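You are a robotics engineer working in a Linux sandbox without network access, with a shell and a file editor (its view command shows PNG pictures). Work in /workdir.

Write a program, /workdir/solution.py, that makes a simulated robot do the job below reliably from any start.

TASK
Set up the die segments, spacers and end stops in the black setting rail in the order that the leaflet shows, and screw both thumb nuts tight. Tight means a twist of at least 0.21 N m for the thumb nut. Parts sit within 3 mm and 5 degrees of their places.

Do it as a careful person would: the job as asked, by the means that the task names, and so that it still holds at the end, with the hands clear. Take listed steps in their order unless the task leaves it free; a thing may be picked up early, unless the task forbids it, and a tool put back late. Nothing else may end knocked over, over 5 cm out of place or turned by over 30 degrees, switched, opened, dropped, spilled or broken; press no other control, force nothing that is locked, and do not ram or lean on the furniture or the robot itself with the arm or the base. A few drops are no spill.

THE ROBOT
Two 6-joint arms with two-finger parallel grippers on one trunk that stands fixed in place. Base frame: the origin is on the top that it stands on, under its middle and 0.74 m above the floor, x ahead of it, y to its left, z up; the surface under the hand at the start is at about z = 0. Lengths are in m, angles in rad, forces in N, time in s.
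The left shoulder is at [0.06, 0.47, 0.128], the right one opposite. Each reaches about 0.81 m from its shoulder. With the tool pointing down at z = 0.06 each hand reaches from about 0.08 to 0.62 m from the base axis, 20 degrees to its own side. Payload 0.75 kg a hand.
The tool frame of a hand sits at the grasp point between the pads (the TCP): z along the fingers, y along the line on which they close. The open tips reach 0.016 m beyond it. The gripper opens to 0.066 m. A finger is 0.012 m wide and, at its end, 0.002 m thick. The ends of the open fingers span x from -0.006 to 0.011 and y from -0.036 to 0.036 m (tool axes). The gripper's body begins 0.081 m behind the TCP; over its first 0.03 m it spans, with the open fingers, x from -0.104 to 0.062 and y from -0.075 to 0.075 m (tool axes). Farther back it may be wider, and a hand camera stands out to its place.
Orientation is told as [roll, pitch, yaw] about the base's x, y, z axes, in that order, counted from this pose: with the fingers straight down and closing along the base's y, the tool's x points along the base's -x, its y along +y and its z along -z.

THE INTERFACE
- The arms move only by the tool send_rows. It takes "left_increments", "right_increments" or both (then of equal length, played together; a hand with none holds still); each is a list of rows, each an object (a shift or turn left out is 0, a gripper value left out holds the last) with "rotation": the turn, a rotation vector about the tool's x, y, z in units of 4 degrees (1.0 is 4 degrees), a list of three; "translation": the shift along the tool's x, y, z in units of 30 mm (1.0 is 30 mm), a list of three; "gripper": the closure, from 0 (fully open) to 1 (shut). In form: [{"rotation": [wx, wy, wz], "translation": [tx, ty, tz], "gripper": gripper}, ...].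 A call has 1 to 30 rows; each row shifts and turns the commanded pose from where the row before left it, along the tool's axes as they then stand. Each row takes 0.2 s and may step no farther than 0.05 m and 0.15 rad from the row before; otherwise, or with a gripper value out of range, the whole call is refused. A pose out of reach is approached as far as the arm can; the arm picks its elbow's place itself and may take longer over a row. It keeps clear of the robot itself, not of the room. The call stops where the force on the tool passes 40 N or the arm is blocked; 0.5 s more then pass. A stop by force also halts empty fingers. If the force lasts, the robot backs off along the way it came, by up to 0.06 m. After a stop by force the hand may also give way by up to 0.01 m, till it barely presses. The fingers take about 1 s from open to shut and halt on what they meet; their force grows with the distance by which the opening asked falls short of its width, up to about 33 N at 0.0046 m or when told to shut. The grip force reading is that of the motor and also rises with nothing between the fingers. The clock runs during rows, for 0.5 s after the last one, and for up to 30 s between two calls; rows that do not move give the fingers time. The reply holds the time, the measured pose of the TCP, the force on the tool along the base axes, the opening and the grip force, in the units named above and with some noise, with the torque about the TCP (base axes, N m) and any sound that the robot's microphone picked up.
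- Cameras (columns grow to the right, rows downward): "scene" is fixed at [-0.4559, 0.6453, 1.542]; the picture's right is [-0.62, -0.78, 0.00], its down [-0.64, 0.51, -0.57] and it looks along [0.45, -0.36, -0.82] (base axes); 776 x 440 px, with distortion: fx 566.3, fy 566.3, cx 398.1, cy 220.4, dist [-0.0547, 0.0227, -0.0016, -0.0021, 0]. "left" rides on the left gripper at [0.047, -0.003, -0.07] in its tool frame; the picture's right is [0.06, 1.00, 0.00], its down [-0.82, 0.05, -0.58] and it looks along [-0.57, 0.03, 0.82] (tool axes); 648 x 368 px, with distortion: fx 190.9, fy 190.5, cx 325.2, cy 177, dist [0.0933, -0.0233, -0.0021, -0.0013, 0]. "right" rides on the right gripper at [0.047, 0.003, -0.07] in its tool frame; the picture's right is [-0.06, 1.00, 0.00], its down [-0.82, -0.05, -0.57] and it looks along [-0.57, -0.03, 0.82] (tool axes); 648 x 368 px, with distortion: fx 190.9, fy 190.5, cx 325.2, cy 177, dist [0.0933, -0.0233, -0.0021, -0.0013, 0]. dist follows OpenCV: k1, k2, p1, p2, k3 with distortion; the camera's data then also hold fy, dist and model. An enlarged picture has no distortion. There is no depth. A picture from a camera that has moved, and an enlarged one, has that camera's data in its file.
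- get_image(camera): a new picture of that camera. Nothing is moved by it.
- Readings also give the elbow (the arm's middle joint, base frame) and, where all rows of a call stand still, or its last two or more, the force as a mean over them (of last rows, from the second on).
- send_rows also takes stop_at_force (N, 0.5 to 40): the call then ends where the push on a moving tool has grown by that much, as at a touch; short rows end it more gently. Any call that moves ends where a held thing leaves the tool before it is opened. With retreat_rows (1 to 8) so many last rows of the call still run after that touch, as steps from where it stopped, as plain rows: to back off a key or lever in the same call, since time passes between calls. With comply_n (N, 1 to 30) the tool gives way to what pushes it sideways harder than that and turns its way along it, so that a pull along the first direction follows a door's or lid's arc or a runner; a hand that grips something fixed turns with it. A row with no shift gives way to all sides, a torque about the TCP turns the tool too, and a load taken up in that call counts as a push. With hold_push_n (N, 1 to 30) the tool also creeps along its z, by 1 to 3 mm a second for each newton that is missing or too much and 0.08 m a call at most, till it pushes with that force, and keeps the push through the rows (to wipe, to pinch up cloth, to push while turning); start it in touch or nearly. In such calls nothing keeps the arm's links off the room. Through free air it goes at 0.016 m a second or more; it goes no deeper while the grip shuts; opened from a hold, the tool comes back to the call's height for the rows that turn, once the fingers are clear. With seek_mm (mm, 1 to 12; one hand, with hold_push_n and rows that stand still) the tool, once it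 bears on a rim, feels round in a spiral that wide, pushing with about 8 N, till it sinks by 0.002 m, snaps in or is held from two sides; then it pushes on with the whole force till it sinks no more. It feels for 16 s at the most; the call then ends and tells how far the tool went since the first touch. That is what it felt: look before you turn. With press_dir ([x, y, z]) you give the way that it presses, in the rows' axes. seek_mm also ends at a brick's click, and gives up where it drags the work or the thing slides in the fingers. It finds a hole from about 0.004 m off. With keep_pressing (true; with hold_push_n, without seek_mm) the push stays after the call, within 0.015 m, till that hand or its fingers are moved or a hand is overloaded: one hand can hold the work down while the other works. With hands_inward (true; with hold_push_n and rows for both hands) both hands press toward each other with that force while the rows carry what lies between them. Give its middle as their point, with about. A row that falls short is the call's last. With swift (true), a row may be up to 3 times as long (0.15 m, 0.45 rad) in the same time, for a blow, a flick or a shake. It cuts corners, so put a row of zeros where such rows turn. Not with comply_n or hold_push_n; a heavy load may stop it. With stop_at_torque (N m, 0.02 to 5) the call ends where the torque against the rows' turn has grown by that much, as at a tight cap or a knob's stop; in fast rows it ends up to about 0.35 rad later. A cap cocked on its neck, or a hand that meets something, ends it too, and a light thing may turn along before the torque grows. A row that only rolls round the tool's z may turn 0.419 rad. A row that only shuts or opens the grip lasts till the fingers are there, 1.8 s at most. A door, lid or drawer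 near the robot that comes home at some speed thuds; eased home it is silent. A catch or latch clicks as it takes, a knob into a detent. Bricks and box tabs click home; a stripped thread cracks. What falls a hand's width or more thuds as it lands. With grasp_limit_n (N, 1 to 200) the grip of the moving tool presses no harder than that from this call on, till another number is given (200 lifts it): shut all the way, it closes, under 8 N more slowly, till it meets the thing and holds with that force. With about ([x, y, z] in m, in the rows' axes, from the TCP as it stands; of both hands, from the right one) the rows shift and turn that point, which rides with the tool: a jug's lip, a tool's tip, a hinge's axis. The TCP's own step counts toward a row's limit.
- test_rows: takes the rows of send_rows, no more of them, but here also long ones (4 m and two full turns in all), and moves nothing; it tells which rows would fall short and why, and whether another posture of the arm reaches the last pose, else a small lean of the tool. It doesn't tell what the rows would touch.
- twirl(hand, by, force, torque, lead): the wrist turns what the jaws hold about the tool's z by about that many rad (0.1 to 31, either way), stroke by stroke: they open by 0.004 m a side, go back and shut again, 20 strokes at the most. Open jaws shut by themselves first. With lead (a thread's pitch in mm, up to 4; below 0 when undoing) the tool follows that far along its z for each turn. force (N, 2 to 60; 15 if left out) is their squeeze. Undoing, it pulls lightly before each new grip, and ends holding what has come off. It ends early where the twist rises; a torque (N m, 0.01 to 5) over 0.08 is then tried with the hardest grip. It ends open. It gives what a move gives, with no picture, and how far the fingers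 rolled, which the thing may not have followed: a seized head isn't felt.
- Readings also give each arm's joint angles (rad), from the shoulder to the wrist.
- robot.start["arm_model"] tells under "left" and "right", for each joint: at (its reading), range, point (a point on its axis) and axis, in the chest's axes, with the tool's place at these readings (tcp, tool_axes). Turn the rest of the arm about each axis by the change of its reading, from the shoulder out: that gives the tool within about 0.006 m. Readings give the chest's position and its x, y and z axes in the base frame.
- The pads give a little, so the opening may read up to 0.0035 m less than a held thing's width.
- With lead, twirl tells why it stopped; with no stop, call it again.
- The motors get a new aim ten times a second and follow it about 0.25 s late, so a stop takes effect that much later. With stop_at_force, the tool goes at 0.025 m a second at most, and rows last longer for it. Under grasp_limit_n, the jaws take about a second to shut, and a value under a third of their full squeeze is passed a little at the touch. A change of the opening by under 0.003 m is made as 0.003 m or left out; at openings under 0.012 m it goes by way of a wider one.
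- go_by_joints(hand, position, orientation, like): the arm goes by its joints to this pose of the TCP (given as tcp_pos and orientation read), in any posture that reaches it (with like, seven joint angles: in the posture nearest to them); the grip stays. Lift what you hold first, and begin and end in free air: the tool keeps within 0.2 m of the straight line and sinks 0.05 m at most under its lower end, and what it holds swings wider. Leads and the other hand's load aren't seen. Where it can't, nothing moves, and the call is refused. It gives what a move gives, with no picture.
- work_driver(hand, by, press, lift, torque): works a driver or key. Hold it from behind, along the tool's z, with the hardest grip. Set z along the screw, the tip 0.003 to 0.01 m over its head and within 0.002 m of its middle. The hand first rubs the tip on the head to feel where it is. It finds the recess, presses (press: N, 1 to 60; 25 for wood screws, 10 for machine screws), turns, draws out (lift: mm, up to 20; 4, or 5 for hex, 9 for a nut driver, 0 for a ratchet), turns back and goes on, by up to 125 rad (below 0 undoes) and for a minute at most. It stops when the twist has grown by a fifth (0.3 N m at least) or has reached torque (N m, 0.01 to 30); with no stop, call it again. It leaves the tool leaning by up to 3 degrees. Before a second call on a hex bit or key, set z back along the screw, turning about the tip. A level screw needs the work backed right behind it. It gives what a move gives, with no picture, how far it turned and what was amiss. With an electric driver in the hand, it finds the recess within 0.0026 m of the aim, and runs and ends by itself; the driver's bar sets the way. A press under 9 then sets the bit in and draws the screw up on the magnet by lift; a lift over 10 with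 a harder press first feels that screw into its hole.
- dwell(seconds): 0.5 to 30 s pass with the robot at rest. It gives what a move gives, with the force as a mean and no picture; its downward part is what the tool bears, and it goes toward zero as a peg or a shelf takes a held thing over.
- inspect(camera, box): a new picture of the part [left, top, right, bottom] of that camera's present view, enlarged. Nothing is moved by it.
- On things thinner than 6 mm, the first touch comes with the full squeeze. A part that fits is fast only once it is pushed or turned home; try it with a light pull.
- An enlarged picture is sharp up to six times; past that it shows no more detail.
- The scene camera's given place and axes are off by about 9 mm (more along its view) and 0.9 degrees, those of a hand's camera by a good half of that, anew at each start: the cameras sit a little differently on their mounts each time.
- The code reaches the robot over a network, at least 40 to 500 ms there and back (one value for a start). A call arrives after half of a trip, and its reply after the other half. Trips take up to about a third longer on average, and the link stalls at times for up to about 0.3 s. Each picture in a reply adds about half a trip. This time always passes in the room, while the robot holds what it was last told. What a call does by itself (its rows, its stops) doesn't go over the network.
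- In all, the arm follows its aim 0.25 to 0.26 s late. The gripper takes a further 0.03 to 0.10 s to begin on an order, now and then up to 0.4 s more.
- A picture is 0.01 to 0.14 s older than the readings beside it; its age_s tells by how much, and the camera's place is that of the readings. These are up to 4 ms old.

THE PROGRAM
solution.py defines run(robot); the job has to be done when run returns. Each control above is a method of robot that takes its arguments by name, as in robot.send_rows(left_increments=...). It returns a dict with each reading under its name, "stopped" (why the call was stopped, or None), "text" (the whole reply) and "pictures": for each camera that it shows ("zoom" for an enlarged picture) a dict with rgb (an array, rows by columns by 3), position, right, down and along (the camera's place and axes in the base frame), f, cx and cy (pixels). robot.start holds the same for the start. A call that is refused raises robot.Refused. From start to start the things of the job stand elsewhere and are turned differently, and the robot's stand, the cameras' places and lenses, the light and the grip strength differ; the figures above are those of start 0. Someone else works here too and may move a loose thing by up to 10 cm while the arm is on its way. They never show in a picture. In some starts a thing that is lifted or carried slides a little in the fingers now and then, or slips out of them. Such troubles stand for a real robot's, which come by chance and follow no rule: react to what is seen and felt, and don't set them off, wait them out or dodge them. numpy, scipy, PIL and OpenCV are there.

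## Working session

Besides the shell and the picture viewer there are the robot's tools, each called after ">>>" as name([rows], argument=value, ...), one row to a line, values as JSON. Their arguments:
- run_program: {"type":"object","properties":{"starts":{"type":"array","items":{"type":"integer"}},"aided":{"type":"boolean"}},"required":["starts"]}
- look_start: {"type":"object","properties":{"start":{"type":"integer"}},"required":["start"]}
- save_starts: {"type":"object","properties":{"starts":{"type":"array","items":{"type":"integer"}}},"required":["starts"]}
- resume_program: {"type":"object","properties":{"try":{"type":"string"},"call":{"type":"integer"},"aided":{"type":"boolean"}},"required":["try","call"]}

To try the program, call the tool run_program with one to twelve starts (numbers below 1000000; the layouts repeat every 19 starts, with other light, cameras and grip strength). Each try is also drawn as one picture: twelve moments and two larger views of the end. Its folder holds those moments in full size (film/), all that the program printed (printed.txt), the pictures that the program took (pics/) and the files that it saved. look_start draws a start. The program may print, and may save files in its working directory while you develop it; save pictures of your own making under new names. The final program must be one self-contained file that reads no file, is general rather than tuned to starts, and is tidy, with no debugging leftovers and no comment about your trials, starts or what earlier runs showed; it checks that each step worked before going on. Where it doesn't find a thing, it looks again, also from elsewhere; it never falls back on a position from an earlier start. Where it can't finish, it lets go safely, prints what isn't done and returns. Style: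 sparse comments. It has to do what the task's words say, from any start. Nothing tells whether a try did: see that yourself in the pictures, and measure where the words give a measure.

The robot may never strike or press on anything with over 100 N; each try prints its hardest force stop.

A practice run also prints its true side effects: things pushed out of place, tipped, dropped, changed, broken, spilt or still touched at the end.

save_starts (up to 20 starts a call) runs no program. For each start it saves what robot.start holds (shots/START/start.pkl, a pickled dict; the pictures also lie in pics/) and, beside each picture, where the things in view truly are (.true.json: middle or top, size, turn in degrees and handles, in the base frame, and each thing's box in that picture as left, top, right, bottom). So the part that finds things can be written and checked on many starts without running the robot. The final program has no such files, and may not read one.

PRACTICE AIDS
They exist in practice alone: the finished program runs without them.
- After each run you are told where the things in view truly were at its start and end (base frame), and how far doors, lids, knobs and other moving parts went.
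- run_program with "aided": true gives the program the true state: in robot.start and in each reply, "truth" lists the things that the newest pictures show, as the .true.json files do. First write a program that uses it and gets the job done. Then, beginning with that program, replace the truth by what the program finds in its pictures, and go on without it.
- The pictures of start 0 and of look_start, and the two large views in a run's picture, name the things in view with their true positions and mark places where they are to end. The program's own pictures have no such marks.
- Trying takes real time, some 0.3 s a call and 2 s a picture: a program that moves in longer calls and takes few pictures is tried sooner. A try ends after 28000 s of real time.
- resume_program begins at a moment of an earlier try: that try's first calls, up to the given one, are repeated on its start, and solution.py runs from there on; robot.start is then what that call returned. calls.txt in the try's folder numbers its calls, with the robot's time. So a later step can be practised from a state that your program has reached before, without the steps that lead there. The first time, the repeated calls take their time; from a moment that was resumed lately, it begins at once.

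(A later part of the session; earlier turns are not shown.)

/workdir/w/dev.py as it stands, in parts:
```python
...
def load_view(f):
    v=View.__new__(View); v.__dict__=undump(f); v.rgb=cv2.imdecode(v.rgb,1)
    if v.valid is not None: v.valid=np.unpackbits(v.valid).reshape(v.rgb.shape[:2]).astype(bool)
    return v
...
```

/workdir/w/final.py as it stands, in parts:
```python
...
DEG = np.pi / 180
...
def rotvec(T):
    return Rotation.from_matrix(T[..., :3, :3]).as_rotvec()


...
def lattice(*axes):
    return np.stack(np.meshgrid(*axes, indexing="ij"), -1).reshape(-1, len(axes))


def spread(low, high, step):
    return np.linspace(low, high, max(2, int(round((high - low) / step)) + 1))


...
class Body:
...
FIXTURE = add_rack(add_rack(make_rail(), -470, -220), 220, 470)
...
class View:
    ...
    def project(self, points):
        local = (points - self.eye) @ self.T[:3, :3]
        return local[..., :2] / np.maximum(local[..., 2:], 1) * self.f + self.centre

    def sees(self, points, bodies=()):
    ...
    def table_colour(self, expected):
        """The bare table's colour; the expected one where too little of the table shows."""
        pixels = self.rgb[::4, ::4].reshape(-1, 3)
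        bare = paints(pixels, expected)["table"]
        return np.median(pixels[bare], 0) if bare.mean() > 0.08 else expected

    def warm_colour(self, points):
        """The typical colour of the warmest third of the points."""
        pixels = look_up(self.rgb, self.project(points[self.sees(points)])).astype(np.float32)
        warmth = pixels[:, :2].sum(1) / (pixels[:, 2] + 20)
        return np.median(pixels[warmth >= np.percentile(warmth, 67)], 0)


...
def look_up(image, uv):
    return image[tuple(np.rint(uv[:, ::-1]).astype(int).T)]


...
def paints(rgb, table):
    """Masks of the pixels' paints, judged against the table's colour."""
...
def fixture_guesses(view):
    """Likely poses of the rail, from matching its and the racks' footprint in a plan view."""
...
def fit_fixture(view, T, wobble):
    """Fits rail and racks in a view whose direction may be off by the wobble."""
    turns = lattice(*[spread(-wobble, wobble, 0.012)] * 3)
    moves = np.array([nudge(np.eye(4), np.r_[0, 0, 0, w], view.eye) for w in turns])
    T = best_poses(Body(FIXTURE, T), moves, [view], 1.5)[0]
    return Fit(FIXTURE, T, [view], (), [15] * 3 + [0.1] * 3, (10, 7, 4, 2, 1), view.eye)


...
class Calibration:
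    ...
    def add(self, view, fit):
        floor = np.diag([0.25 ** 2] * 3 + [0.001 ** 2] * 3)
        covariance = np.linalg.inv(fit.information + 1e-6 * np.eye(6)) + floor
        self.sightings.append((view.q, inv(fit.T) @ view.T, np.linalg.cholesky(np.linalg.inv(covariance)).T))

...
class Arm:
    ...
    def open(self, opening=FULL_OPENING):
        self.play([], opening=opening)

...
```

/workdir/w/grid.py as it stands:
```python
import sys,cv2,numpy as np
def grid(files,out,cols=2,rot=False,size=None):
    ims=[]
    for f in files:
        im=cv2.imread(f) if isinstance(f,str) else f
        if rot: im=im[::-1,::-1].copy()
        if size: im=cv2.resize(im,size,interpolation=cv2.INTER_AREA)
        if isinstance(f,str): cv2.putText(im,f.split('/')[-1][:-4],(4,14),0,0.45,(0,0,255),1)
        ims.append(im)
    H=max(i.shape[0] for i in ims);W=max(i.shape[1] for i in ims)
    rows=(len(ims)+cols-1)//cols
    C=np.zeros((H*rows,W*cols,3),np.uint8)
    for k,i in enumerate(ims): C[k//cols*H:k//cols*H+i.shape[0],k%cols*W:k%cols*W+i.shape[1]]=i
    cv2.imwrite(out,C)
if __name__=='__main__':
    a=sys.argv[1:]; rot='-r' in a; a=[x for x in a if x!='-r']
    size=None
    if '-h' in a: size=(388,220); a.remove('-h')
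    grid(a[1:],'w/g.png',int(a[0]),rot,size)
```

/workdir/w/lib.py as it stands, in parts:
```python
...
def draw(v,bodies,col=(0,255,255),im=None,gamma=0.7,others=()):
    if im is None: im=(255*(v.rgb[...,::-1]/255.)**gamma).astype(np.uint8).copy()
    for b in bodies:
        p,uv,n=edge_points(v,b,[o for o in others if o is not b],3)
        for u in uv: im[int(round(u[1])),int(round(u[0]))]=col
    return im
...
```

```bash
cd /workdir; cat w/dev.py; export OMP_NUM_THREADS=1 OPENBLAS_NUM_THREADS=1; cat > w/t308.py <<'E'
exec(open('/workdir/w/lib.py').read())
ims=[]
for n in (30,33,36,39):
    v=load_view(f'runs/044_start308/v{n:04d}.pk')
    print(n,v.table,v.eye,v.T[:3,2])
    v.screens=v.screens[:1]
    m=paints(v.rgb,v.table)['table']
    gs=fixture_guesses(v)
    fits=[fit_fixture(v,T,0.04) for T in gs]
    for g,f in zip(gs,fits): print('  ',g[:3,3],rotvec(g)/DEG,f.support,f.count)
    im=draw(v,[Body(FIXTURE,gs[0])])
    ims+= [im,np.dstack([m*255]*3).astype(np.uint8)]
cv2.imwrite('w/g.png',np.vstack([np.hstack(ims[i:i+2]) for i in range(0,8,2)]))
E
python3 w/t308.py
```

```text
# ================================================================ development only
import pickle, time, traceback, os
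np.set_printoptions(suppress=True,linewidth=200,precision=1,legacy='1.25')
DEV=dict(n=0,t=0.,f=None,t0=time.time(),on=False)
def log(*a):
    s=f"{DEV['n']:4} {DEV['t']:5.0f} "+' '.join(f'{x:.2f}' if isinstance(x,float) else ' '.join(str(x).split()).replace('[ ','[').replace(' ]',']') if not isinstance(x,str) else x for x in a)
    if DEV['on']:
        with open('log.txt','a') as f: f.write(s+'\n')
    else: print(s)
class _P(pickle.Pickler):
    def persistent_id(s,o):
        if isinstance(o,Shape):
            if o.name=='fingers': return ('f',float(np.round(2*(o.corners[0][0,1]+.15),3)))
            return ('s',_shapes().index(o))
        if o is DEV.get('robot',s): return ('r',)
        if isinstance(o,type) and globals().get(o.__name__) is o and o.__module__==Shape.__module__: return ('c',o.__name__)
class _U(pickle.Unpickler):
    def persistent_load(s,p):
        return {'f':lambda:make_fingers(p[1]),'s':lambda:_shapes()[p[1]],'r':lambda:DEV.get('robot'),'c':lambda:globals()[p[1]]}[p[0]]()
def _shapes(): return PARTS+[RAIL.shape,RACKS[0].shape,RACKS[1].shape,LEAFLET,POST,PEDESTAL,STRANGER,UPPER_LINK,LOWER_LINK,PALM,FIXTURE]
def dump(o,f):
    with open(f,'wb') as h: _P(h).dump(o)
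def undump(f): return _U(open(f,'rb')).load()
def log_call(arm,control,args,r):
    DEV['n']+=1; DEV['t']=r.get('time',DEV['t'])
    if r.get('stopped') or 'out of reach' in r['text']: log('  STOP',control,r['stopped'],r['text'][:200].replace('\n',' | '))
    for l in r['text'].split('\n'):
        if 'sound' in l.lower() or 'heard' in l.lower(): log('  SOUND',l)
    if r.get('truth'): DEV['truth']=r['truth']
    with open('calls.log','a') as f: f.write(f"{DEV['n']} {DEV['t']} {arm.side} {control} {np.round(arm.tool[:3,3],2).tolist()} q {np.round(arm.q,4).tolist()} c {np.round(unchain(inv(arm.shoulder)@arm.command),4).tolist()} w {arm.opening:.1f} {r.get(arm.side+'_gripper_force')} F {arm.force.tolist()}\n")
def log_view(arm,v):
    v.n=DEV['n']; DEV['W']=arm.cal.base@inv(arm.shoulder); d=dict(v.__dict__); d['rgb']=cv2.imencode('.jpg',v.rgb,[cv2.IMWRITE_JPEG_QUALITY,99,cv2.IMWRITE_JPEG_SAMPLING_FACTOR,cv2.IMWRITE_JPEG_SAMPLING_FACTOR_444])[1]
    d['valid']=None if v.valid is None else np.packbits(v.valid); d['tool']=arm.cal.tool(v.q); d['held']=arm.held; d['side']=arm.side
    dump(d,f'v{v.n:04}.pk')
def load_view(f):
    v=View.__new__(View); v.__dict__=undump(f); v.rgb=cv2.imdecode(v.rgb,1)
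    if v.valid is not None: v.valid=np.unpackbits(v.valid).reshape(v.rgb.shape[:2]).astype(bool)
    return v
def overlay(v,bodies,others=(),gamma=.65):
    im=(255*(v.rgb[...,::-1]/255.)**gamma).astype(np.uint8).copy()
    for b,col in zip(bodies,((0,255,255),(255,0,255),(255,255,0))):
        for u in edge_points(v,b,others,5)[1]: cv2.circle(im,(int(round(u[0])),int(round(u[1]))),int(v.valid is None and b is bodies[0]),col,-1)
    return im[::-1,::-1]
def log_fit(kind,fit,guess,views,others,tool=np.eye(4)):
    R=tool[:3,:3]
    log('   ',kind,fit.shape.name[:9],'n',fit.count,'sup',float(fit.support),'moved',(fit.middle-guess.middle)@R,rotvec(fit.T@inv(guess.T))@R/DEG,'at',fit.middle)
    if DEV['on']:
        cv2.imwrite(f'o{views[0].n:04}_{kind}.jpg',overlay(views[0],[fit],others))
        dump(dict(fit=Body(fit.shape,fit.T),guess=Body(guess.shape,guess.T),others=[Body(b.shape,b.T) for b in others],views=[v.n for v in views]),f'f{views[0].n:04}_{kind}.pk')
def log_identify(m,views,best,leaning):
    if best is None: return log('    identify none',m,leaning)
    riv=max([g.merit for g in best.fits if g.shape is not best.shape or norm(g.middle-best.middle)>3],default=0); del best.fits
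    log('    identify',best.shape.name[:9],best.middle,'up',best.T[:3,2],'sup',float(best.support),'paint',float(best.paint),'merit',int(best.merit),'rival',float(riv/best.merit),leaning)
def log_rail(job,arm):
    v=arm.photo(); o=job.parts+[Body(arm.held.shape,arm.tool@arm.held.T,1)]; p=(arm.tool@arm.held.T)[:3,3]
    f=Fit(RAIL.shape,np.eye(4),[v],o,[2]*3+[.01]*3,(3,1.5,.8),p)
    log('    rail n',f.count,'sup',float(f.support),at(f.T,p)-p,rotvec(f.T)/DEG); cv2.imwrite(f'o{v.n:04}_rail.jpg',overlay(v,[f],o))
def checkpoint(job):
    DEV['steps']=DEV.get('steps',0)+1
    if DEV['steps']>STEPS: raise Failed('steps')
    dump(job,f"c{DEV['n']:04}.pk"); log('CHECKPOINT real',int(time.time()-DEV['t0']),'cpu',int(time.process_time()))
def run(robot):
    DEV.update(robot=robot,on=True); cv2.setNumThreads(1)
    try:
        if RESUME:
            job=undump(RESUME); DEV['n']=int(RESUME[-7:-3])
            for a in job.arms:
                a.note(robot.start)
                if norm(apart(a.read,a.command)[:3])>25 or norm(apart(a.read,a.command)[3:])>.1: a.command=a.read
        else:
            job=Job(robot); succeeds(job.explore,3)
        succeeds(job.work,1); succeeds(job.wind_up,3)
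        log('END', [place.shape.name for place in job.unfinished()])
    except Exception:
        log(traceback.format_exc())
    print('\n'*3000)
30 [155. 148. 137.] [ 230.9 -186.1  351.4] [ 0.6 -0.  -0.8]
   [475.  116.4 -33.7] [  -4.3   -5.3 -101.9] 0.12023797 688
   [469.  117.  -21.8] [  -1.7   -7.5 -101.9] 0.11452862 719
   [472.4 112.6  -9.9] [   1.3   -9.7 -104.8] 0.1018525 748
   [446.1 -63.1  13.7] [  2.8  -7.  -95.9] 0.12967457 851
   [470.  116.2 -16.3] [  -2.2   -2.7 -102. ] 0.11336921 682
   [453.3 -63.3   4.3] [  0.3  -4.8 -96. ] 0.11802285 777
33 [121. 122. 121.] [ 174.2 -236.2  350.5] [ 0.6 -0.1 -0.8]
   [ 372.1 -165.   -22.7] [ -5.    4.5 -95.9] 0.20293652 1072
   [ 371.8 -149.1  -27.8] [ -7.4   1.8 -98.9] 0.18958157 1062
   [ 367.3 -177.3  -18. ] [ -0.2   9.5 -92.8] 0.18704179 964
   [ 367.2 -171.1  -19.3] [ -2.8   7.  -95.9] 0.18730614 1032
   [ 366.2 -153.8  -15.4] [ -4.8  -0.4 -98.9] 0.17983545 1093
   [455.7 -73.5 -34.3] [ -7.1  -2.2 -86.9] 0.19479018 693
36 [105. 105. 104.] [ 294.2 -236.8  356.2] [ 0.6 -0.  -0.8]
   [477.5 -67.5  -2.5] [  0.8  -9.6 -98.8] 0.12258734 1035
   [471.9 -73.5   7.7] [  2.8  -7.  -95.9] 0.1278354 1003
   [473.7 -73.7  -0.1] [  0.3  -4.8 -96. ] 0.1272437 1005
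   [483.9 -72.9  -9.7] [ -1.8  -7.4 -98.9] 0.12792931 1034
   [473.4 -80.    8.9] [  2.5  -2.3 -96. ] 0.12980676 933
   [466.5 -85.   16.1] [  5.   -4.5 -95.9] 0.1215068 998
39 [108. 108. 107.] [ 212.5 -318.3  355.9] [ 0.6 -0.  -0.8]
   [ 392.  -166.   -13.3] [  -3.2    7.  -101.9] 0.1354071 1091
   [ 382.  -227.   -12.2] [ -0.8   9.6 -98.8] 0.1389252 1122
   [ 396.6 -160.   -21.3] [  -5.5    4.2 -104.9] 0.13897477 1149
   [ 396.1 -150.   -10.1] [  -2.7    2.1 -105. ] 0.12588581 1124
   [ 376.3 -227.6   -1.5] [  1.8   7.4 -98.9] 0.12856624 1151
   [512.2 -77.2   2.2] [ -0.5  -9.3 -83.8] 0.08483911 543
```

View /workdir/w/g.png

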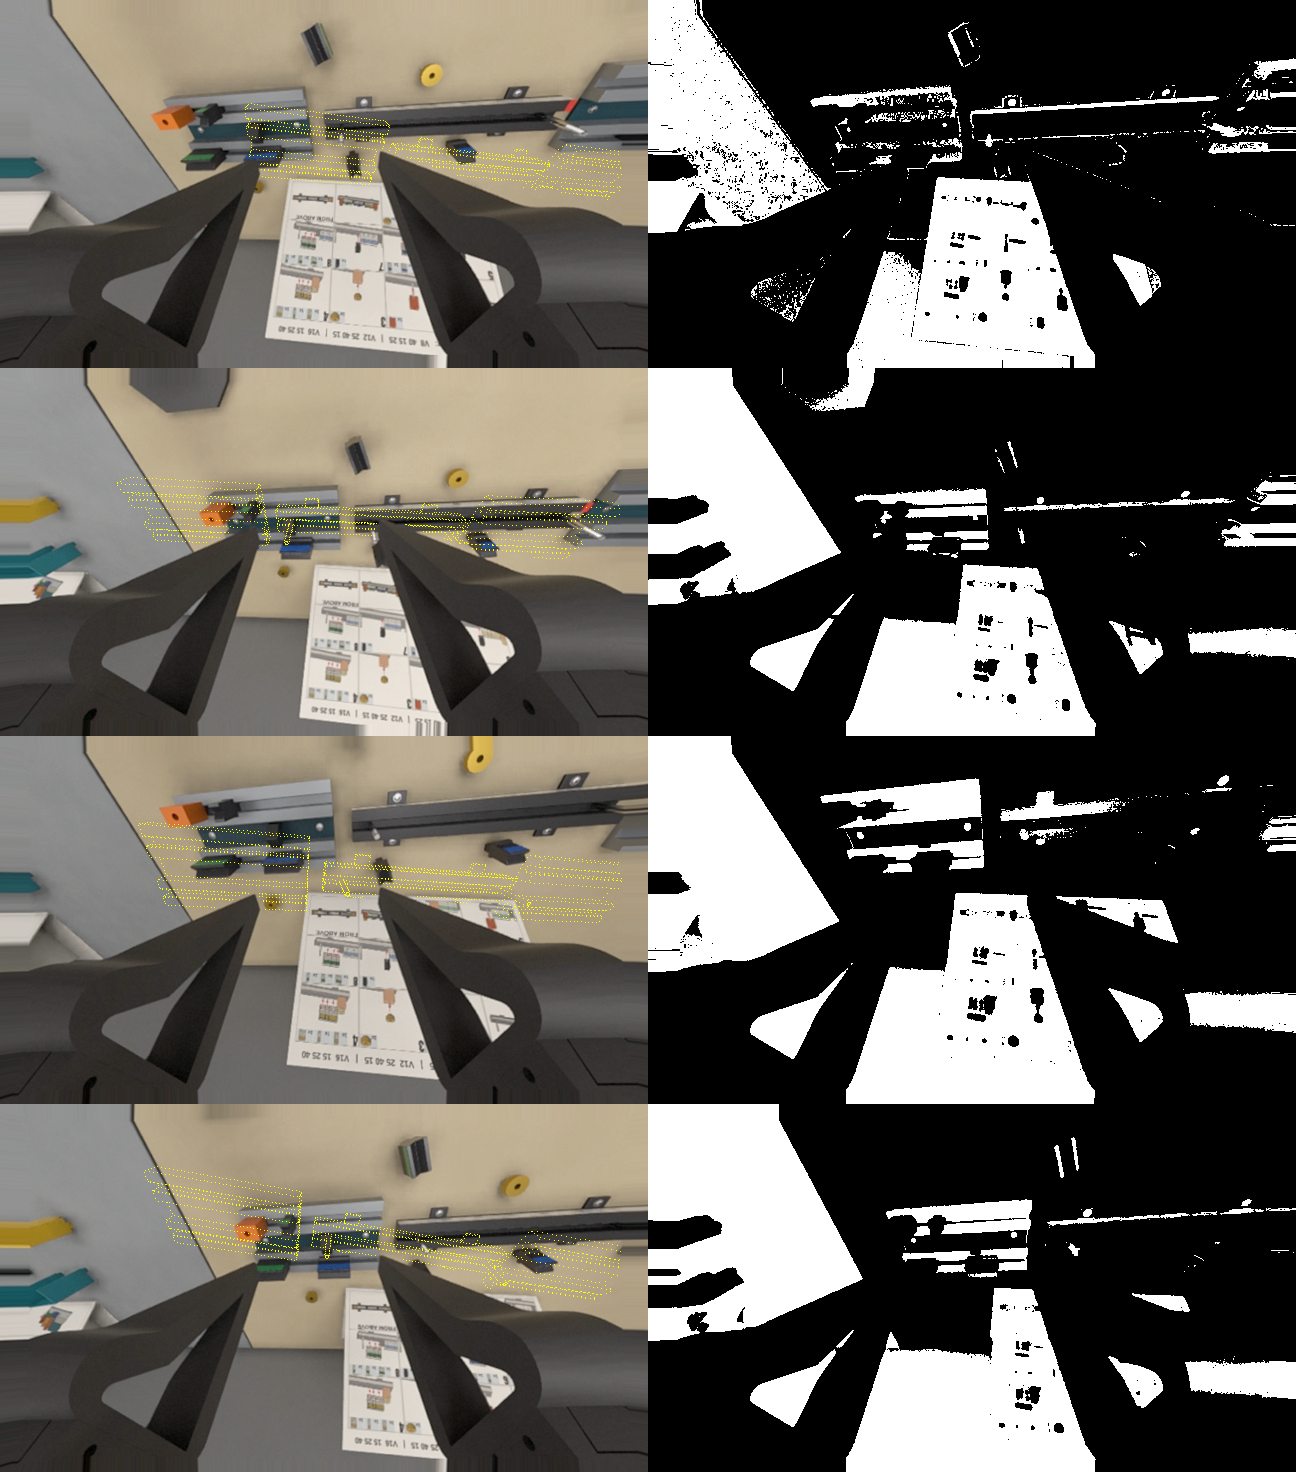

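>>> save_starts(starts=[308,314])

```text
shots/308: start.pkl, pics/000_scene.true.json, pics/000_right.true.json, pics/000_left.true.json
shots/314: start.pkl, pics/000_scene.true.json, pics/000_right.true.json, pics/000_left.true.json
```

```bash
cd /workdir; ls shots | tr '\n' ' '; grep -n "warm_colour\|table_colour\|\.table" w/src/*.py; cat w/src/d_find.py
```

```text
0 1 10 11 12 13 14 15 16 17 18 19 2 3 308 314 4 5 6 7 8 9 w/src/c_vision.py:20:        self.T, self.q, self.table, self.screens = self.read, None, None, []
w/src/c_vision.py:42:    def table_colour(self, expected):
w/src/c_vision.py:48:    def warm_colour(self, points):
w/src/c_vision.py:180:    clutter = np.where(paints(view.rgb, view.table)["table"], -1, 1) * view.sees(rays).reshape(view.size[::-1])
w/src/d_find.py:33:        bare[seen] += look_up(paints(view.rgb, view.table)["table"], view.project(plan[seen]))
w/src/d_find.py:51:    masks = [paints(view.rgb, view.table) for view in views]
w/src/d_find.py:103:        self.masks = paints(pick(cv2.GaussianBlur(view.rgb, (0, 0), blur), uv), view.table)
w/src/e_arm.py:169:        self.table = view.warm_colour(lattice(spread(100, 450, 10), spread(-500, 500, 10), [0]))
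w/src/e_arm.py:338:            self.table = view.table_colour(self.table)
w/src/e_arm.py:349:        view.table = self.table
w/src/i_bench.py:122:        tables = [(view, paints(view.rgb, view.table)["table"]) for view in views if view.valid is not None]
w/src/j_job.py:52:    return look_up(paints(view.rgb, view.table)["dark"], view.project(spots)).sum() > max(0.6 * len(spots), 6)


# ---------------------------------------------------------------- finding the parts

# How much a pixel's paint speaks for a surface of some paint; None stands for any other pixel.
PLAIN_ODDS = {"dark": {"dark": 1, "table": -2, None: -0.6},
              "yellow": {"yellow": 2, "table": -1.5, None: -1},
              "orange": {"orange": 2, "table": -2, None: -1}}
LUMP_ODDS = {"table": -3, "dark": 1, "yellow": 1.5, "blue": 2.5, "green": 2.5, "orange": 1.5}


def odds_map(masks, odds):
    return np.select([masks[paint] for paint in odds if paint], [odds[paint] for paint in odds if paint],
                     odds[None]).astype(np.float32)


def backed(view, points, bodies):
    """Whether known things, or the room beyond the table, lie behind the points."""
    rays = points - view.eye
    ground = view.eye + rays * view.eye[2] / np.maximum(-rays[:, 2:], 1)
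    found = ((ground[:, :2] < TABLE[0]) | (ground[:, :2] > TABLE[1])).any(1)
    for body in bodies:
        found[~found] = Body(body.shape, body.T, 1.5).hides(view.eye, ground[~found])
    return found


def find_leaflet(views):
    xs, ys = np.arange(-600, 600, 3.0), np.arange(30, 380, 3.0)
    plan = lattice(xs, ys, [0.0])
    bare = np.zeros(len(plan), np.float32)
    for view in views:
        seen = view.sees(plan)
        bare[seen] += look_up(paints(view.rgb, view.table)["table"], view.project(plan[seen]))
    bare = np.minimum(bare, 3).reshape(len(xs), len(ys)).T
    rim = np.r_[lattice(spread(-210, 210, 10), [0]), lattice([-210, 210], spread(0, 100, 10))]
    outward = np.where(np.abs(rim[:, :1]) < 210, (0, -6), np.sign(rim) * (6, 0))
    places, best = lattice(spread(-300, 300, 4), spread(70, 260, 3)), []
    for yaw in np.arange(-20, 21) * DEG:
        outer, inner = (pick(bare, (places[:, None] + (rim + s * outward) @ turn(z=-yaw)[:2, :2] - plan[0, :2]) / 3)
                        for s in (1, -1))
        score = (outer - inner).sum(1)
        best.append((score.max(), yaw, *places[score > score.max() - 3].mean(0)))
    _, yaw, x, y = max(best)
    return Body(LEAFLET, pose((x, y, 0), turn(z=yaw)))


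def find_lumps(views, known, nearest):
    """Points, with their weights, that the views show to be filled and no known body explains."""
    cells = lattice(np.arange(-594, 595, 6.0), np.arange(nearest, 330, 6.0), np.arange(9, 100, 7.5))
    cells = cells[(cells[:, 2] < 70) | (np.abs(cells[:, 1]) < 72)]
    masks = [paints(view.rgb, view.table) for view in views]
    for bodies in ((), known):
        for body in bodies:
            cells = cells[body.distance(cells) > 4]
        score = np.zeros(len(cells))
        for view, mask in zip(views, masks):
            seen = view.sees(cells, bodies)
            points, uv = cells[seen], view.project(cells[seen])
            votes = np.full(len(points), -1.0 if bodies else 0.0)
            for paint, odds in LUMP_ODDS.items():
                shows = look_up(mask[paint], uv)
                alike = [body for body in bodies if paint in (body.shape.colour, body.shape.band)]
                votes[shows] = odds
                if bodies and paint == "dark":
                    votes[shows] /= 1 + backed(view, points[shows], bodies)
                if bodies and paint != "table":
                    votes[shows] *= ~backed(view, points[shows], alike)
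            score[seen] += votes * np.minimum(350 / norm(points - view.eye), 1)
        cells, score = cells[score > 1.2], score[score > 1.2]
    return cells, score


def densest(cells, weights):
    """The middle and weight of the heaviest lump."""
    index = np.rint((cells[:, :2] - cells[:, :2].min(0)) / 6).astype(int)
    plan = np.zeros(index.max(0) + 1)
    np.add.at(plan, tuple(index.T), weights)
    middle = cells[ndimage.gaussian_filter(plan, 1.5, mode="constant")[tuple(index.T)].argmax()]
    for _ in range(2):
        near = norm(cells[:, :2] - middle[:2]) < 25
        middle = np.average(cells[near], 0, weights[near])
    return middle, weights[near].sum()


class Patch:
    """What a view shows round a point, redrawn to scale as edge directions and paints."""

    CELL, HALF, SHIFT = 1.5, 46, 14

    def __init__(self, view, middle, known):
        self.view, self.range = view, norm(middle - view.eye)
        along = unit(middle - view.eye)
        right = unit(np.cross(view.T[:3, 1], along))
        self.middle, self.axes = middle, np.c_[right, np.cross(along, right), along]
        self.size = 2 * self.HALF + 1
        steps = (np.arange(3 * self.size) - 3 * self.HALF - 1) * self.CELL / 3
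        points = (middle + lattice(steps, steps) @ self.axes.T[1::-1]).reshape(len(steps), -1, 3)
        uv, points = view.project(points), points[1::3, 1::3].reshape(-1, 3)
        blur = max(0.3 * view.f / self.range, 0.5)
        self.shown = view.sees(points).reshape(self.size, -1)
        self.clear = view.sees(points, known).reshape(self.size, -1)
        self.backed = backed(view, points, known).reshape(self.size, -1)
        self.masks = paints(pick(cv2.GaussianBlur(view.rgb, (0, 0), blur), uv), view.table)
        tones = pick(view.tones(blur), uv)
        gx, gy = cv2.Sobel(tones, -1, 1, 0) / 8, cv2.Sobel(tones, -1, 0, 1) / 8
        energy = (gx * gx + gy * gy).mean(2) + 8
        self.edges = [self._shrink(cv2.GaussianBlur(part.mean(2) / energy, (0, 0), 1.2)) * self.shown
                      for part in (gx * gx - gy * gy, 2 * gx * gy)]

    def _shrink(self, image):
        return cv2.resize(image, (self.size, self.size), interpolation=cv2.INTER_AREA)

    def amount(self, paint):
        """The area near the middle that has this paint."""
        return (self._shrink(np.float32(self.masks[paint])) * self.clear)[16:-16, 16:-16].sum() * self.CELL ** 2

    def paint_odds(self, shape):
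        plain = self._shrink(odds_map(self.masks, PLAIN_ODDS[shape.colour]))
        plain[(plain > 0) & self.backed] *= 0.4 if shape.colour == "dark" else 1
        band = self._shrink(odds_map(self.masks, {shape.band or "dark": 3, None: -1.5}))
        return plain * self.clear, band * self.clear

    def flatten(self, offsets):
        local = offsets @ self.axes
        return local[..., :2] * self.range / (self.range + local[..., 2:]) / self.CELL

    def match(self, shape, turns, shifts):
        """Scores of the shape for each turn and each shift of its middle."""
        points, ways, skin, marked, edge_shown, area = shape.aspects
        aspect = (-self.axes[:, 2] @ turns @ ASPECTS.T).argmax(1)
        edge_uv, ahead, skin_uv = (self.flatten(p @ turns.transpose(0, 2, 1)) for p in (points, points + ways, skin))
        tx, ty = np.moveaxis(ahead - edge_uv, -1, 0)
        length = 22 * edge_shown[aspect] / (np.hypot(tx, ty) + 1e-6)
        room = self.HALF - self.SHIFT
        side = 2 * room + 1
        edge_at, skin_at = ((np.clip(np.rint(uv), -room, room).astype(int) + room) @ (1, side)
                            for uv in (edge_uv, skin_uv))
        columns = np.c_[edge_at, edge_at + side ** 2, skin_at + (2 + marked) * side ** 2]
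        weights = np.c_[(ty * ty - tx * tx) * length, -2 * tx * ty * length, area[aspect]].astype(np.float32)
        used = weights != 0
        templates = sparse.csr_matrix((weights[used], columns[used], np.r_[0, used.sum(1).cumsum()]),
                                      (len(turns), 4 * side ** 2))
        width = 2 * self.SHIFT + 1
        windows = sliding_window_view(np.float32([*self.edges, *self.paint_odds(shape)]), (width, width), (1, 2))
        moved = np.clip(np.rint(self.flatten(shifts)), -self.SHIFT, self.SHIFT).astype(int) + self.SHIFT
        return (templates @ windows.reshape(-1, width ** 2))[:, moved @ (1, width)]

    def paint_score(self, body):
        """The evidence of the paints for a body, and the most that there could be."""
        _, _, skin, marked, _, area = body.shape.aspects
        area = area[(-self.axes[:, 2] @ body.T[:3, :3] @ ASPECTS.T).argmax()]
        uv = np.clip(self.flatten(at(body.T, skin + body.shape.middle) - self.middle) + self.HALF, 0, self.size - 1)
        plain, band = (look_up(odds, uv) for odds in self.paint_odds(body.shape))
        return np.where(marked, band, plain) @ area, look_up(self.clear, uv) @ area


def rests(shape):
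    """The ways in which a shape can lie on the table."""
    sides = [np.eye(3), turn(x=np.pi), turn(x=np.pi / 2 + shape.lean)]
    return sides if shape is NUT else sides + [turn(y=np.pi / 2)]


RESTING, LEANING = ("upright", "lying"), ("leaning",)


@lru_cache(maxsize=None)
def trial_turns(shape, posture):
    yaws = np.array([turn(z=a) for a in np.arange(0, 360, 6) * DEG])
    distinct = yaws[:1 if shape is NUT else 30]
    if posture == "upright":
        return distinct
    if posture == "lying":
        return np.concatenate([(yaws if rest[2, 2] > -0.9 else distinct) @ rest for rest in rests(shape)[1:]])
    return np.concatenate([rot(unit(np.cross(EZ, up)) * np.arccos(up[2])) @ distinct[::2] for up in sphere(320)])


def plausible(body, others):
    """Whether the body neither floats nor lies inside something. An arm's base is only roughly known."""
    points = at(body.T, [*body.shape.cloud, body.shape.middle])
    near = [other for other in others if other.distance(body.middle[None]) < body.shape.radius]
    gap = min([points[:, 2].min()] + [other.distance(points).min() for other in near if other.shape is not PEDESTAL])
    return -3.5 < gap < (35 if any(other.shape is PEDESTAL for other in near) else 3.5)


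def likely_bodies(patches, shapes, posture):
    """The best few distinct guesses at what the patches show."""
    middle, shifts = patches[0].middle, lattice(*[np.arange(-20, 21, 2.0)] * 3)
    shifts = shifts[norm(shifts) < 21]
    guesses = []
    for shape in shapes:
        every = trial_turns(shape, posture)
        for turns in np.array_split(every, len(every) // 1000 + 1):
            score = sum(patch.match(shape, turns, shifts) for patch in patches)
            depth = (turns[:, 2] @ (np.concatenate(shape.corners) - shape.middle).T).min(1)
            score[depth[:, None] + middle[2] + shifts[:, 2] < -3] = -1e6
            for i in np.argsort(-score.max(1))[:6]:
                T = pose(middle + shifts[score[i].argmax()], turns[i]) @ pose(-shape.middle)
                guesses.append((score[i].max(), Body(shape, T)))
    guesses.sort(key=lambda guess: -guess[0])
    chosen = []
    for score, guess in guesses:
        rivals = [body for body in chosen if body.shape is guess.shape]
        if score > 0.6 * guesses[0][0] and len(rivals) < 3 and all(
                np.abs(rival.distance(at(guess.T, guess.shape.cloud))).max() > 5 for rival in rivals):
            chosen.append(guess)
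    return chosen[:5 if posture == "upright" else 10]


def identify(middle, views, known, shapes, postures):
    """The part that best explains what the views show near a point, or None."""
    ball = middle + 25 * sphere(40) * (1, 1, 0.6) + 5 * EZ
    worth = [(view.sees(ball, known).mean() - 0.45) * view.f / norm(middle - view.eye) for view in views]
    views = [views[i] for i in np.argsort(worth)[::-1][:5] if worth[i] > max(0.04, 0.15 * max(worth))]
    if len(views) < 2:
        return None
    patches = [Patch(view, middle, known) for view in views]
    shapes = [shape for shape in shapes if sum(patch.amount(shape.band or shape.colour) for patch in patches) > 30]
    best, fits = None, []
    for posture in postures:
        slack = [4] * 3 + [0.15 if posture == "leaning" else 0.05] * 3
        for guess in likely_bodies(patches, shapes, posture):
            fit = Fit(guess.shape, guess.T, views, known, slack, (4, 2.5, 1.5, 0.8))
            evidence, area = np.sum([patch.paint_score(fit) for patch in patches], 0)
            fit.paint = evidence / (area + 1)  #D
            fit.merit = evidence + area * (3 * (fit.support - 0.35) - 1.5 * (not plausible(fit, known)))
            fits.append(fit)
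        best = max(fits, key=lambda fit: fit.merit, default=None)
        if best and best.merit > 0 and best.support > 0.58 and plausible(best, known):
            shapes = [best.shape]
    if best: best.fits = fits  #D
    log_identify(middle, views, best, postures[0])  #D
    return Body(best.shape, best.T) if best and best.merit > 0 and best.support > 0.42 else None
```

```bash
cd /workdir; export OMP_NUM_THREADS=1 OPENBLAS_NUM_THREADS=1; cat > w/t1.py <<'E'
exec(open('/workdir/w/lib.py').read())
import os
seen=set()
rows=[]
for d in sorted(glob.glob('runs/0[2-4]*_start*'))[::-1]:
    s=int(d.split('start')[1])
    if s in seen: continue
    fs=sorted(glob.glob(d+'/v00[0-6]*.pk'))
    if not fs or not fs[0].endswith('v0002.pk'): continue
    seen.add(s)
    done=set()
    for f in fs:
        try: v=load_view(f)
        except Exception as e: break
        if v.valid is None or v.side in done: continue
        done.add(v.side)
        v.screens=v.screens[:1]
        pts=lattice(spread(100,450,10),spread(-500,500,10),[0])
        w=v.warm_colour(pts)
        pts2=lattice(spread(100,300,10),spread(-400,400,10),[0])
        px=look_up(v.rgb,v.project(pts2[v.sees(pts2)]))
        w2=v.warm_colour(pts2)
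        t2=v.table_colour(w2)
        print(s,v.side[0],v.table,(v.table/v.table[0])[1:],'|',w,w2,t2,'frac %.2f'%paints(px,t2)['table'].mean(),len(px))
E
python3 w/t1.py | awk 'NR<=140'; python3 -c "
import cv2,numpy as np
cv2.imwrite('w/g.png',np.hstack([cv2.imread('shots/308/pics/000_%s.png'%s) for s in ('left','right')]))"
```

```text
(no output)
```

View /workdir/w/g.png

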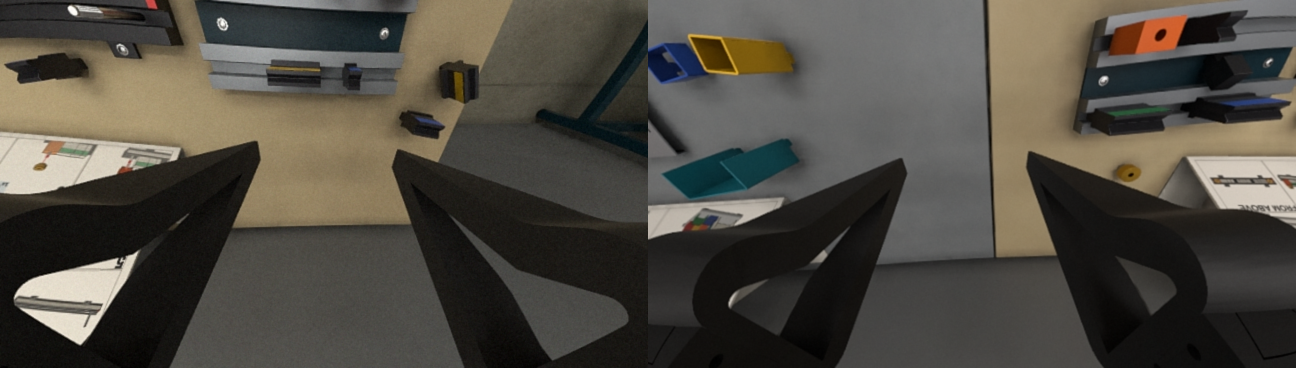

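```bash
cd /workdir; export OMP_NUM_THREADS=1 OPENBLAS_NUM_THREADS=1; ls runs/044_start308/v00* | head -30 | xargs -n1 basename | tr '\n' ' '; ls runs | tr '\n' ' ' | cut -c1-3000; sed -i "s/not fs\[0\].endswith('v0002.pk')/int(fs[0][-7:-3])>5/" w/t1.py; python3 w/t1.py | awk 'NR<=140'
```

```text
v0003.pk v0004.pk v0006.pk v0008.pk v0010.pk v0011.pk v0013.pk v0015.pk v0017.pk v0018.pk v0020.pk v0022.pk v0024.pk v0026.pk v0029.pk v0030.pk v0032.pk v0033.pk v0035.pk v0036.pk v0038.pk v0039.pk v0042.pk v0043.pk v0045.pk v0046.pk v0048.pk v0049.pk v0051.pk v0052.pk 002_start1 003_start1 004_start2 004_start3 005_start2 005_start3 006_start9 007_start0 008_start10 008_start12 008_start14 008_start16 008_start4 008_start8 009_start1 009_start2 010_start2 011_start0 011_start1 011_start2 011_start4 012_start1 012_start10 012_start3 012_start5 012_start6 012_start7 012_start8 012_start9 013_start1 014_start16 015_start1 015_start11 015_start12 015_start13 015_start14 015_start15 015_start5 015_start8 016_start5 017_start5 018_start5 019_start1 019_start17 019_start18 019_start19 019_start23 019_start29 019_start31 019_start33 020_start16 021_start111 021_start16 021_start35 021_start54 021_start73 021_start92 022_start16 023_start16 023_start35 023_start40 023_start41 023_start42 023_start44 023_start54 023_start92 024_start200 024_start201 024_start202 025_start201 026_start201 027_start201 028_start201 029_start20 029_start21 029_start22 029_start24 029_start25 029_start26 030_start35 031_start35 032_start35 033_start54 034_start92 035_start20 035_start21 035_start25 035_start27 035_start28 035_start30 036_start21 037_start130 037_start34 037_start36 037_start38 037_start39 037_start48 037_start50 037_start61 038_start38 039_start38 040_start0 041_start38 042_start38 043_start300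 043_start301 043_start302 043_start303 043_start304 043_start305 043_start306 043_start307 044_start308 044_start309 044_start310 044_start311 044_start312 044_start313 044_start314 044_start315 
315 l [145. 130. 101.] [0.9 0.7] | [149. 132. 102.] [162. 145. 113.] [145. 130. 101.] frac 0.93 651
315 r [142. 123.  93.] [0.9 0.7] | [146.  126.5  96. ] [151. 131. 100.] [142. 123.  93.] frac 0.89 649
314 l [155. 136. 106.] [0.9 0.7] | [160.  139.5 108. ] [175.  153.  121.5] [155. 136. 106.] frac 0.72 639
314 r [166. 147. 117.] [0.9 0.7] | [174. 152. 121.] [181. 161. 129.] [167. 147. 117.] frac 0.81 637
313 l [143. 128.  97.] [0.9 0.7] | [156. 141. 106.] [167. 152. 114.] [143. 129.  97.] frac 0.93 626
313 r [149. 127.  93.] [0.9 0.6] | [155. 134.  98.] [159.  136.5 100. ] [149. 127.  93.] frac 0.83 669
312 l [192. 165. 126.] [0.9 0.7] | [196. 168. 127.] [200. 173. 132.] [191. 165. 126.] frac 0.80 634
312 r [170. 149. 116.] [0.9 0.7] | [168. 148. 115.] [182.  160.  124.5] [170. 149. 116.] frac 0.92 642
311 l [226. 200. 163.] [0.9 0.7] | [224. 197. 160.] [230.5 204.5 163.5] [226. 200. 164.] frac 0.91 637
311 r [182. 164. 134.] [0.9 0.7] | [185. 166. 136.] [192. 172. 140.] [183. 164. 134.] frac 0.95 652
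310 l [218. 188. 138.] [0.9 0.6] | [220. 190. 139.] [224. 193. 141.] [218. 188. 138.] frac 0.93 635
310 r [231. 201. 147.] [0.9 0.6] | [233. 201. 146.] [237. 207. 151.] [232. 201. 147.] frac 0.84 671
309 l [139. 122.  99.] [0.9 0.7] | [148. 131. 106.] [155. 139. 112.] [138. 122. 100.] frac 0.94 599
309 r [152. 130. 101.] [0.9 0.7] | [156. 134. 103.] [158. 137. 105.] [152. 131. 101.] frac 0.83 638
308 l [145. 129.  97.] [0.9 0.7] | [151. 133. 100.] [158.  140.5 105. ] [145. 129.  97.] frac 0.90 612
308 r [155. 148. 137.] [1.  0.9] | [163. 144. 110.] [171. 152. 116.] [159. 140. 108.] frac 0.92 609
307 l [202. 192. 153.] [1.  0.8] | [212.  198.5 157. ] [230. 217. 175.] [202. 192. 153.] frac 0.89 649
307 r [181. 164. 129.] [0.9 0.7] | [186. 169. 133.] [198. 179. 142.] [181. 164. 129.] frac 0.89 655
306 l [136.5 122.   94. ] [0.9 0.7] | [143. 129.  98.] [149. 134. 102.] [136. 123.  94.] frac 0.92 636
306 r [145. 134. 103.] [0.9 0.7] | [148. 138. 106.] [152. 141. 109.] [145. 134. 103.] frac 0.95 656
305 l [142.  129.5 102. ] [0.9 0.7] | [146. 133. 104.] [151. 140. 110.] [142. 130. 103.] frac 0.52 631
305 r [153. 138. 110.] [0.9 0.7] | [157. 141. 113.] [166. 151. 121.] [153. 138. 111.] frac 0.49 674
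304 l [164. 143. 111.] [0.9 0.7] | [169. 147. 113.] [180. 159. 123.] [164. 144. 111.] frac 0.87 618
304 r [167. 145. 114.] [0.9 0.7] | [170. 148. 116.] [174. 151. 118.] [167. 145. 114.] frac 0.90 637
303 l [148. 131. 100.] [0.9 0.7] | [155. 137. 103.] [164. 148. 110.] [148. 131. 100.] frac 0.79 631
303 r [142. 122.  92.] [0.9 0.6] | [145. 125.  94.] [150. 130.  97.] [142. 122.  92.] frac 0.86 666
302 l [180. 158. 122.] [0.9 0.7] | [186. 162. 126.] [194. 171. 133.] [179.5 157.  122. ] frac 0.95 626
302 r [210. 180. 141.] [0.9 0.7] | [213. 182. 142.] [223. 191. 149.] [210. 181. 141.] frac 0.88 654
301 l [144. 125.  98.] [0.9 0.7] | [153. 132. 103.] [131. 114.  91.] [144. 125.  98.] frac 0.29 645
301 r [156. 135. 102.] [0.9 0.7] | [158. 138. 104.] [139. 121.  94.] [155. 135. 102.] frac 0.31 618
300 l [138. 119.  92.] [0.9 0.7] | [148. 128.  98.] [158. 137. 106.] [138. 119.  92.] frac 0.89 639
300 r [163. 137. 103.] [0.8 0.6] | [163. 138. 103.] [166. 140. 105.] [163. 137. 103.] frac 0.89 664
61 l [148. 122.  90.] [0.8 0.6] | [155. 128.  93.] [160. 133.  98.] [148. 122.  90.] frac 0.82 629
61 r [179. 151. 113.] [0.8 0.6] | [184. 155. 115.] [187. 158. 118.] [179. 151. 113.] frac 0.88 672
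50 l [150. 129.  98.] [0.9 0.7] | [154. 133. 101.] [156. 134. 102.] [150. 129.  99.] frac 0.81 653
50 r [158. 141. 113.] [0.9 0.7] | [158. 140. 112.] [163. 147. 117.] [158. 141. 113.] frac 0.80 651
48 l [159. 134. 102.] [0.8 0.6] | [164. 139. 105.] [173. 148. 113.] [159. 135. 102.] frac 0.70 638
48 r [159. 146. 113.] [0.9 0.7] | [165. 152. 118.] [173. 159. 124.] [159. 146. 113.] frac 0.81 648
39 l [128. 113.  86.] [0.9 0.7] | [137. 121.  91.] [139.5 125.   95. ] [128. 113.  86.] frac 0.51 635
39 r [139. 120.  89.] [0.9 0.6] | [146. 126.  93.] [144. 124.  92.] [140. 121.  90.] frac 0.45 669
38 l [175. 159. 127.] [0.9 0.7] | [179. 161. 129.] [182. 166. 133.] [175. 159. 127.] frac 0.89 639
38 r [184. 165. 131.] [0.9 0.7] | [184. 165. 131.] [190. 171. 135.] [184.  165.  131.5] frac 0.89 638
36 l [169. 158. 128.] [0.9 0.8] | [170. 157. 128.] [175.5 163.  131.5] [169. 158. 128.] frac 0.93 624
36 r [173. 154. 122.] [0.9 0.7] | [176. 157. 124.] [179. 159. 126.] [174. 154. 122.] frac 0.89 652
34 l [156. 137. 105.] [0.9 0.7] | [164.5 143.  110. ] [174. 153. 118.] [156. 137. 105.] frac 0.93 601
34 r [147. 130.  98.] [0.9 0.7] | [150.  133.  100.5] [155.  136.5 104. ] [147. 130.  98.] frac 0.88 670
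130 l [145. 134. 109.] [0.9 0.8] | [150. 138. 112.] [129. 120. 100.] [144. 133. 109.] frac 0.28 628
130 r [173. 153. 122.] [0.9 0.7] | [179. 159. 127.] [159. 139. 113.] [173. 153. 121.] frac 0.34 632
30 l [167. 142. 106.] [0.9 0.6] | [176. 149. 109.] [185. 159. 117.] [168. 142. 106.] frac 0.89 632
30 r [167. 133.  94.] [0.8 0.6] | [174. 139.  97.] [178. 143. 100.] [167. 133.  94.] frac 0.85 642
28 l [164. 141. 107.] [0.9 0.7] | [173. 147. 112.] [182. 156. 120.] [164. 141. 107.] frac 0.95 624
28 r [157. 145. 117.] [0.9 0.7] | [157. 146. 117.] [162. 150. 121.] [157. 145. 117.] frac 0.86 642
27 l [147. 134. 105.] [0.9 0.7] | [151. 138. 107.] [156. 143. 113.] [147. 134. 105.] frac 0.80 621
27 r [155. 138. 104.] [0.9 0.7] | [159. 142. 107.] [169. 150. 114.] [155. 138. 104.] frac 0.91 680
25 l [146. 124.  91.] [0.8 0.6] | [148. 125.  91.] [152. 130.  94.] [146. 124.  91.] frac 0.92 635
25 r [134. 126.  99.] [0.9 0.7] | [136. 128.  99.] [142. 134. 105.] [135. 127.  99.] frac 0.77 667
21 l [160. 146. 121.] [0.9 0.8] | [165.  149.5 125. ] [180. 165. 138.] [160. 146. 121.] frac 0.92 616
21 r [179. 154. 128.] [0.9 0.7] | [185. 160. 132.] [196. 169. 139.] [179. 155. 128.] frac 0.95 663
20 l [162. 136.  99.] [0.8 0.6] | [167. 139. 102.] [174.  145.5 107. ] [162. 135. 100.] frac 0.66 631
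20 r [141. 123.  93.] [0.9 0.7] | [144. 125.  94.] [148. 128.  98.] [141. 123.  93.] frac 0.49 667
26 l [174. 154. 118.] [0.9 0.7] | [174. 154. 116.] [183. 163. 124.] [174. 154. 118.] frac 0.89 633
26 r [215. 186. 141.] [0.9 0.7] | [217. 188. 142.] [230. 198. 150.] [215. 186. 141.] frac 0.96 655
24 l [146. 127.  99.] [0.9 0.7] | [150. 129. 101.] [151. 131. 102.] [147. 127.  99.] frac 0.88 625
24 r [170. 154. 123.] [0.9 0.7] | [172. 156. 124.] [177. 160. 128.] [170. 154. 123.] frac 0.83 622
22 l [115.  99.  72.] [0.9 0.6] | [122. 104.  76.] [128. 110.  80.] [115.  99.  72.] frac 0.90 641
22 r [159. 138. 105.] [0.9 0.7] | [167. 147. 111.] [172. 151. 115.] [159. 138. 105.] frac 0.89 628
201 l [168. 141.  99.] [0.8 0.6] | [172. 144.  99.] [188. 157. 110.] [168. 141.  99.] frac 0.92 619
201 r [146. 127.  92.] [0.9 0.6] | [152. 132.  95.] [159. 137. 100.] [146. 127.  92.] frac 0.84 644
92 l [154. 124.  91.] [0.8 0.6] | [165. 132.  96.] [147.  118.5  88.5] [153. 124.  90.] frac 0.32 637
92 r [147. 129.  98.] [0.9 0.7] | [153. 133. 101.] [134. 117.  91.] [147. 129.  97.] frac 0.32 616
54 l [160. 134.  98.] [0.8 0.6] | [169. 140. 103.] [155. 129.  97.] [160. 134.  98.] frac 0.28 633
54 r [135. 117.  87.] [0.9 0.6] | [141. 122.  90.] [126. 109.  82.] [135. 117.  87.] frac 0.35 624
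44 l [158. 139. 107.] [0.9 0.7] | [163. 143. 111.] [173. 153. 116.] [159. 139. 107.] frac 0.93 615
44 r [151. 136. 105.] [0.9 0.7] | [153. 138. 106.] [156. 141. 109.] [151. 136. 105.] frac 0.78 674
42 l [163. 144. 109.] [0.9 0.7] | [169. 148. 112.] [175. 155. 117.] [163. 144. 109.] frac 0.88 614
42 r [177. 159. 122.] [0.9 0.7] | [176. 158. 120.] [182. 163. 124.] [177. 159. 122.] frac 0.90 680
41 l [150. 134. 104.] [0.9 0.7] | [166.  146.  114.5] [173.  156.  122.5] [150. 135. 105.] frac 0.88 642
41 r [169. 142. 104.] [0.8 0.6] | [176.  147.5 107.5] [189. 159. 117.] [169. 142. 104.] frac 0.90 670
40 l [124. 113.  91.] [0.9 0.7] | [136. 124. 100.] [139. 127. 103.] [124. 112.  91.] frac 0.92 639
40 r [141. 119.  93.] [0.8 0.7] | [144. 122.  95.] [147. 125.  97.] [141. 119.  93.] frac 0.96 683
35 l [138. 119.  92.] [0.9 0.7] | [145. 125.  96.] [127. 110.  88.] [138. 119.  92.] frac 0.27 633
35 r [137. 115.  86.] [0.8 0.6] | [143. 120.  90.] [119.5  99.5  77. ] [137. 114.  86.] frac 0.31 625
16 l [147. 124.  88.] [0.8 0.6] | [153. 128.  91.] [134. 113.  82.] [147. 123.  88.] frac 0.26 628
16 r [165. 143. 103.] [0.9 0.6] | [168. 146. 105.] [153. 133.  97.] [164. 143. 103.] frac 0.34 622
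73 l [162. 137.  99.] [0.8 0.6] | [167. 140. 101.] [149. 128.  96.] [161. 136.  98.] frac 0.25 601
73 r [138. 120.  89.] [0.9 0.6] | [142. 124.  92.] [128. 112.  86.] [138. 120.  89.] frac 0.33 614
111 l [149. 130. 100.] [0.9 0.7] | [154. 134. 102.] [132. 117.  91.] [148. 130. 100.] frac 0.30 621
111 r [172. 145. 111.] [0.8 0.6] | [178. 151. 114.] [157. 132. 102.] [171. 145. 110.] frac 0.34 620
```

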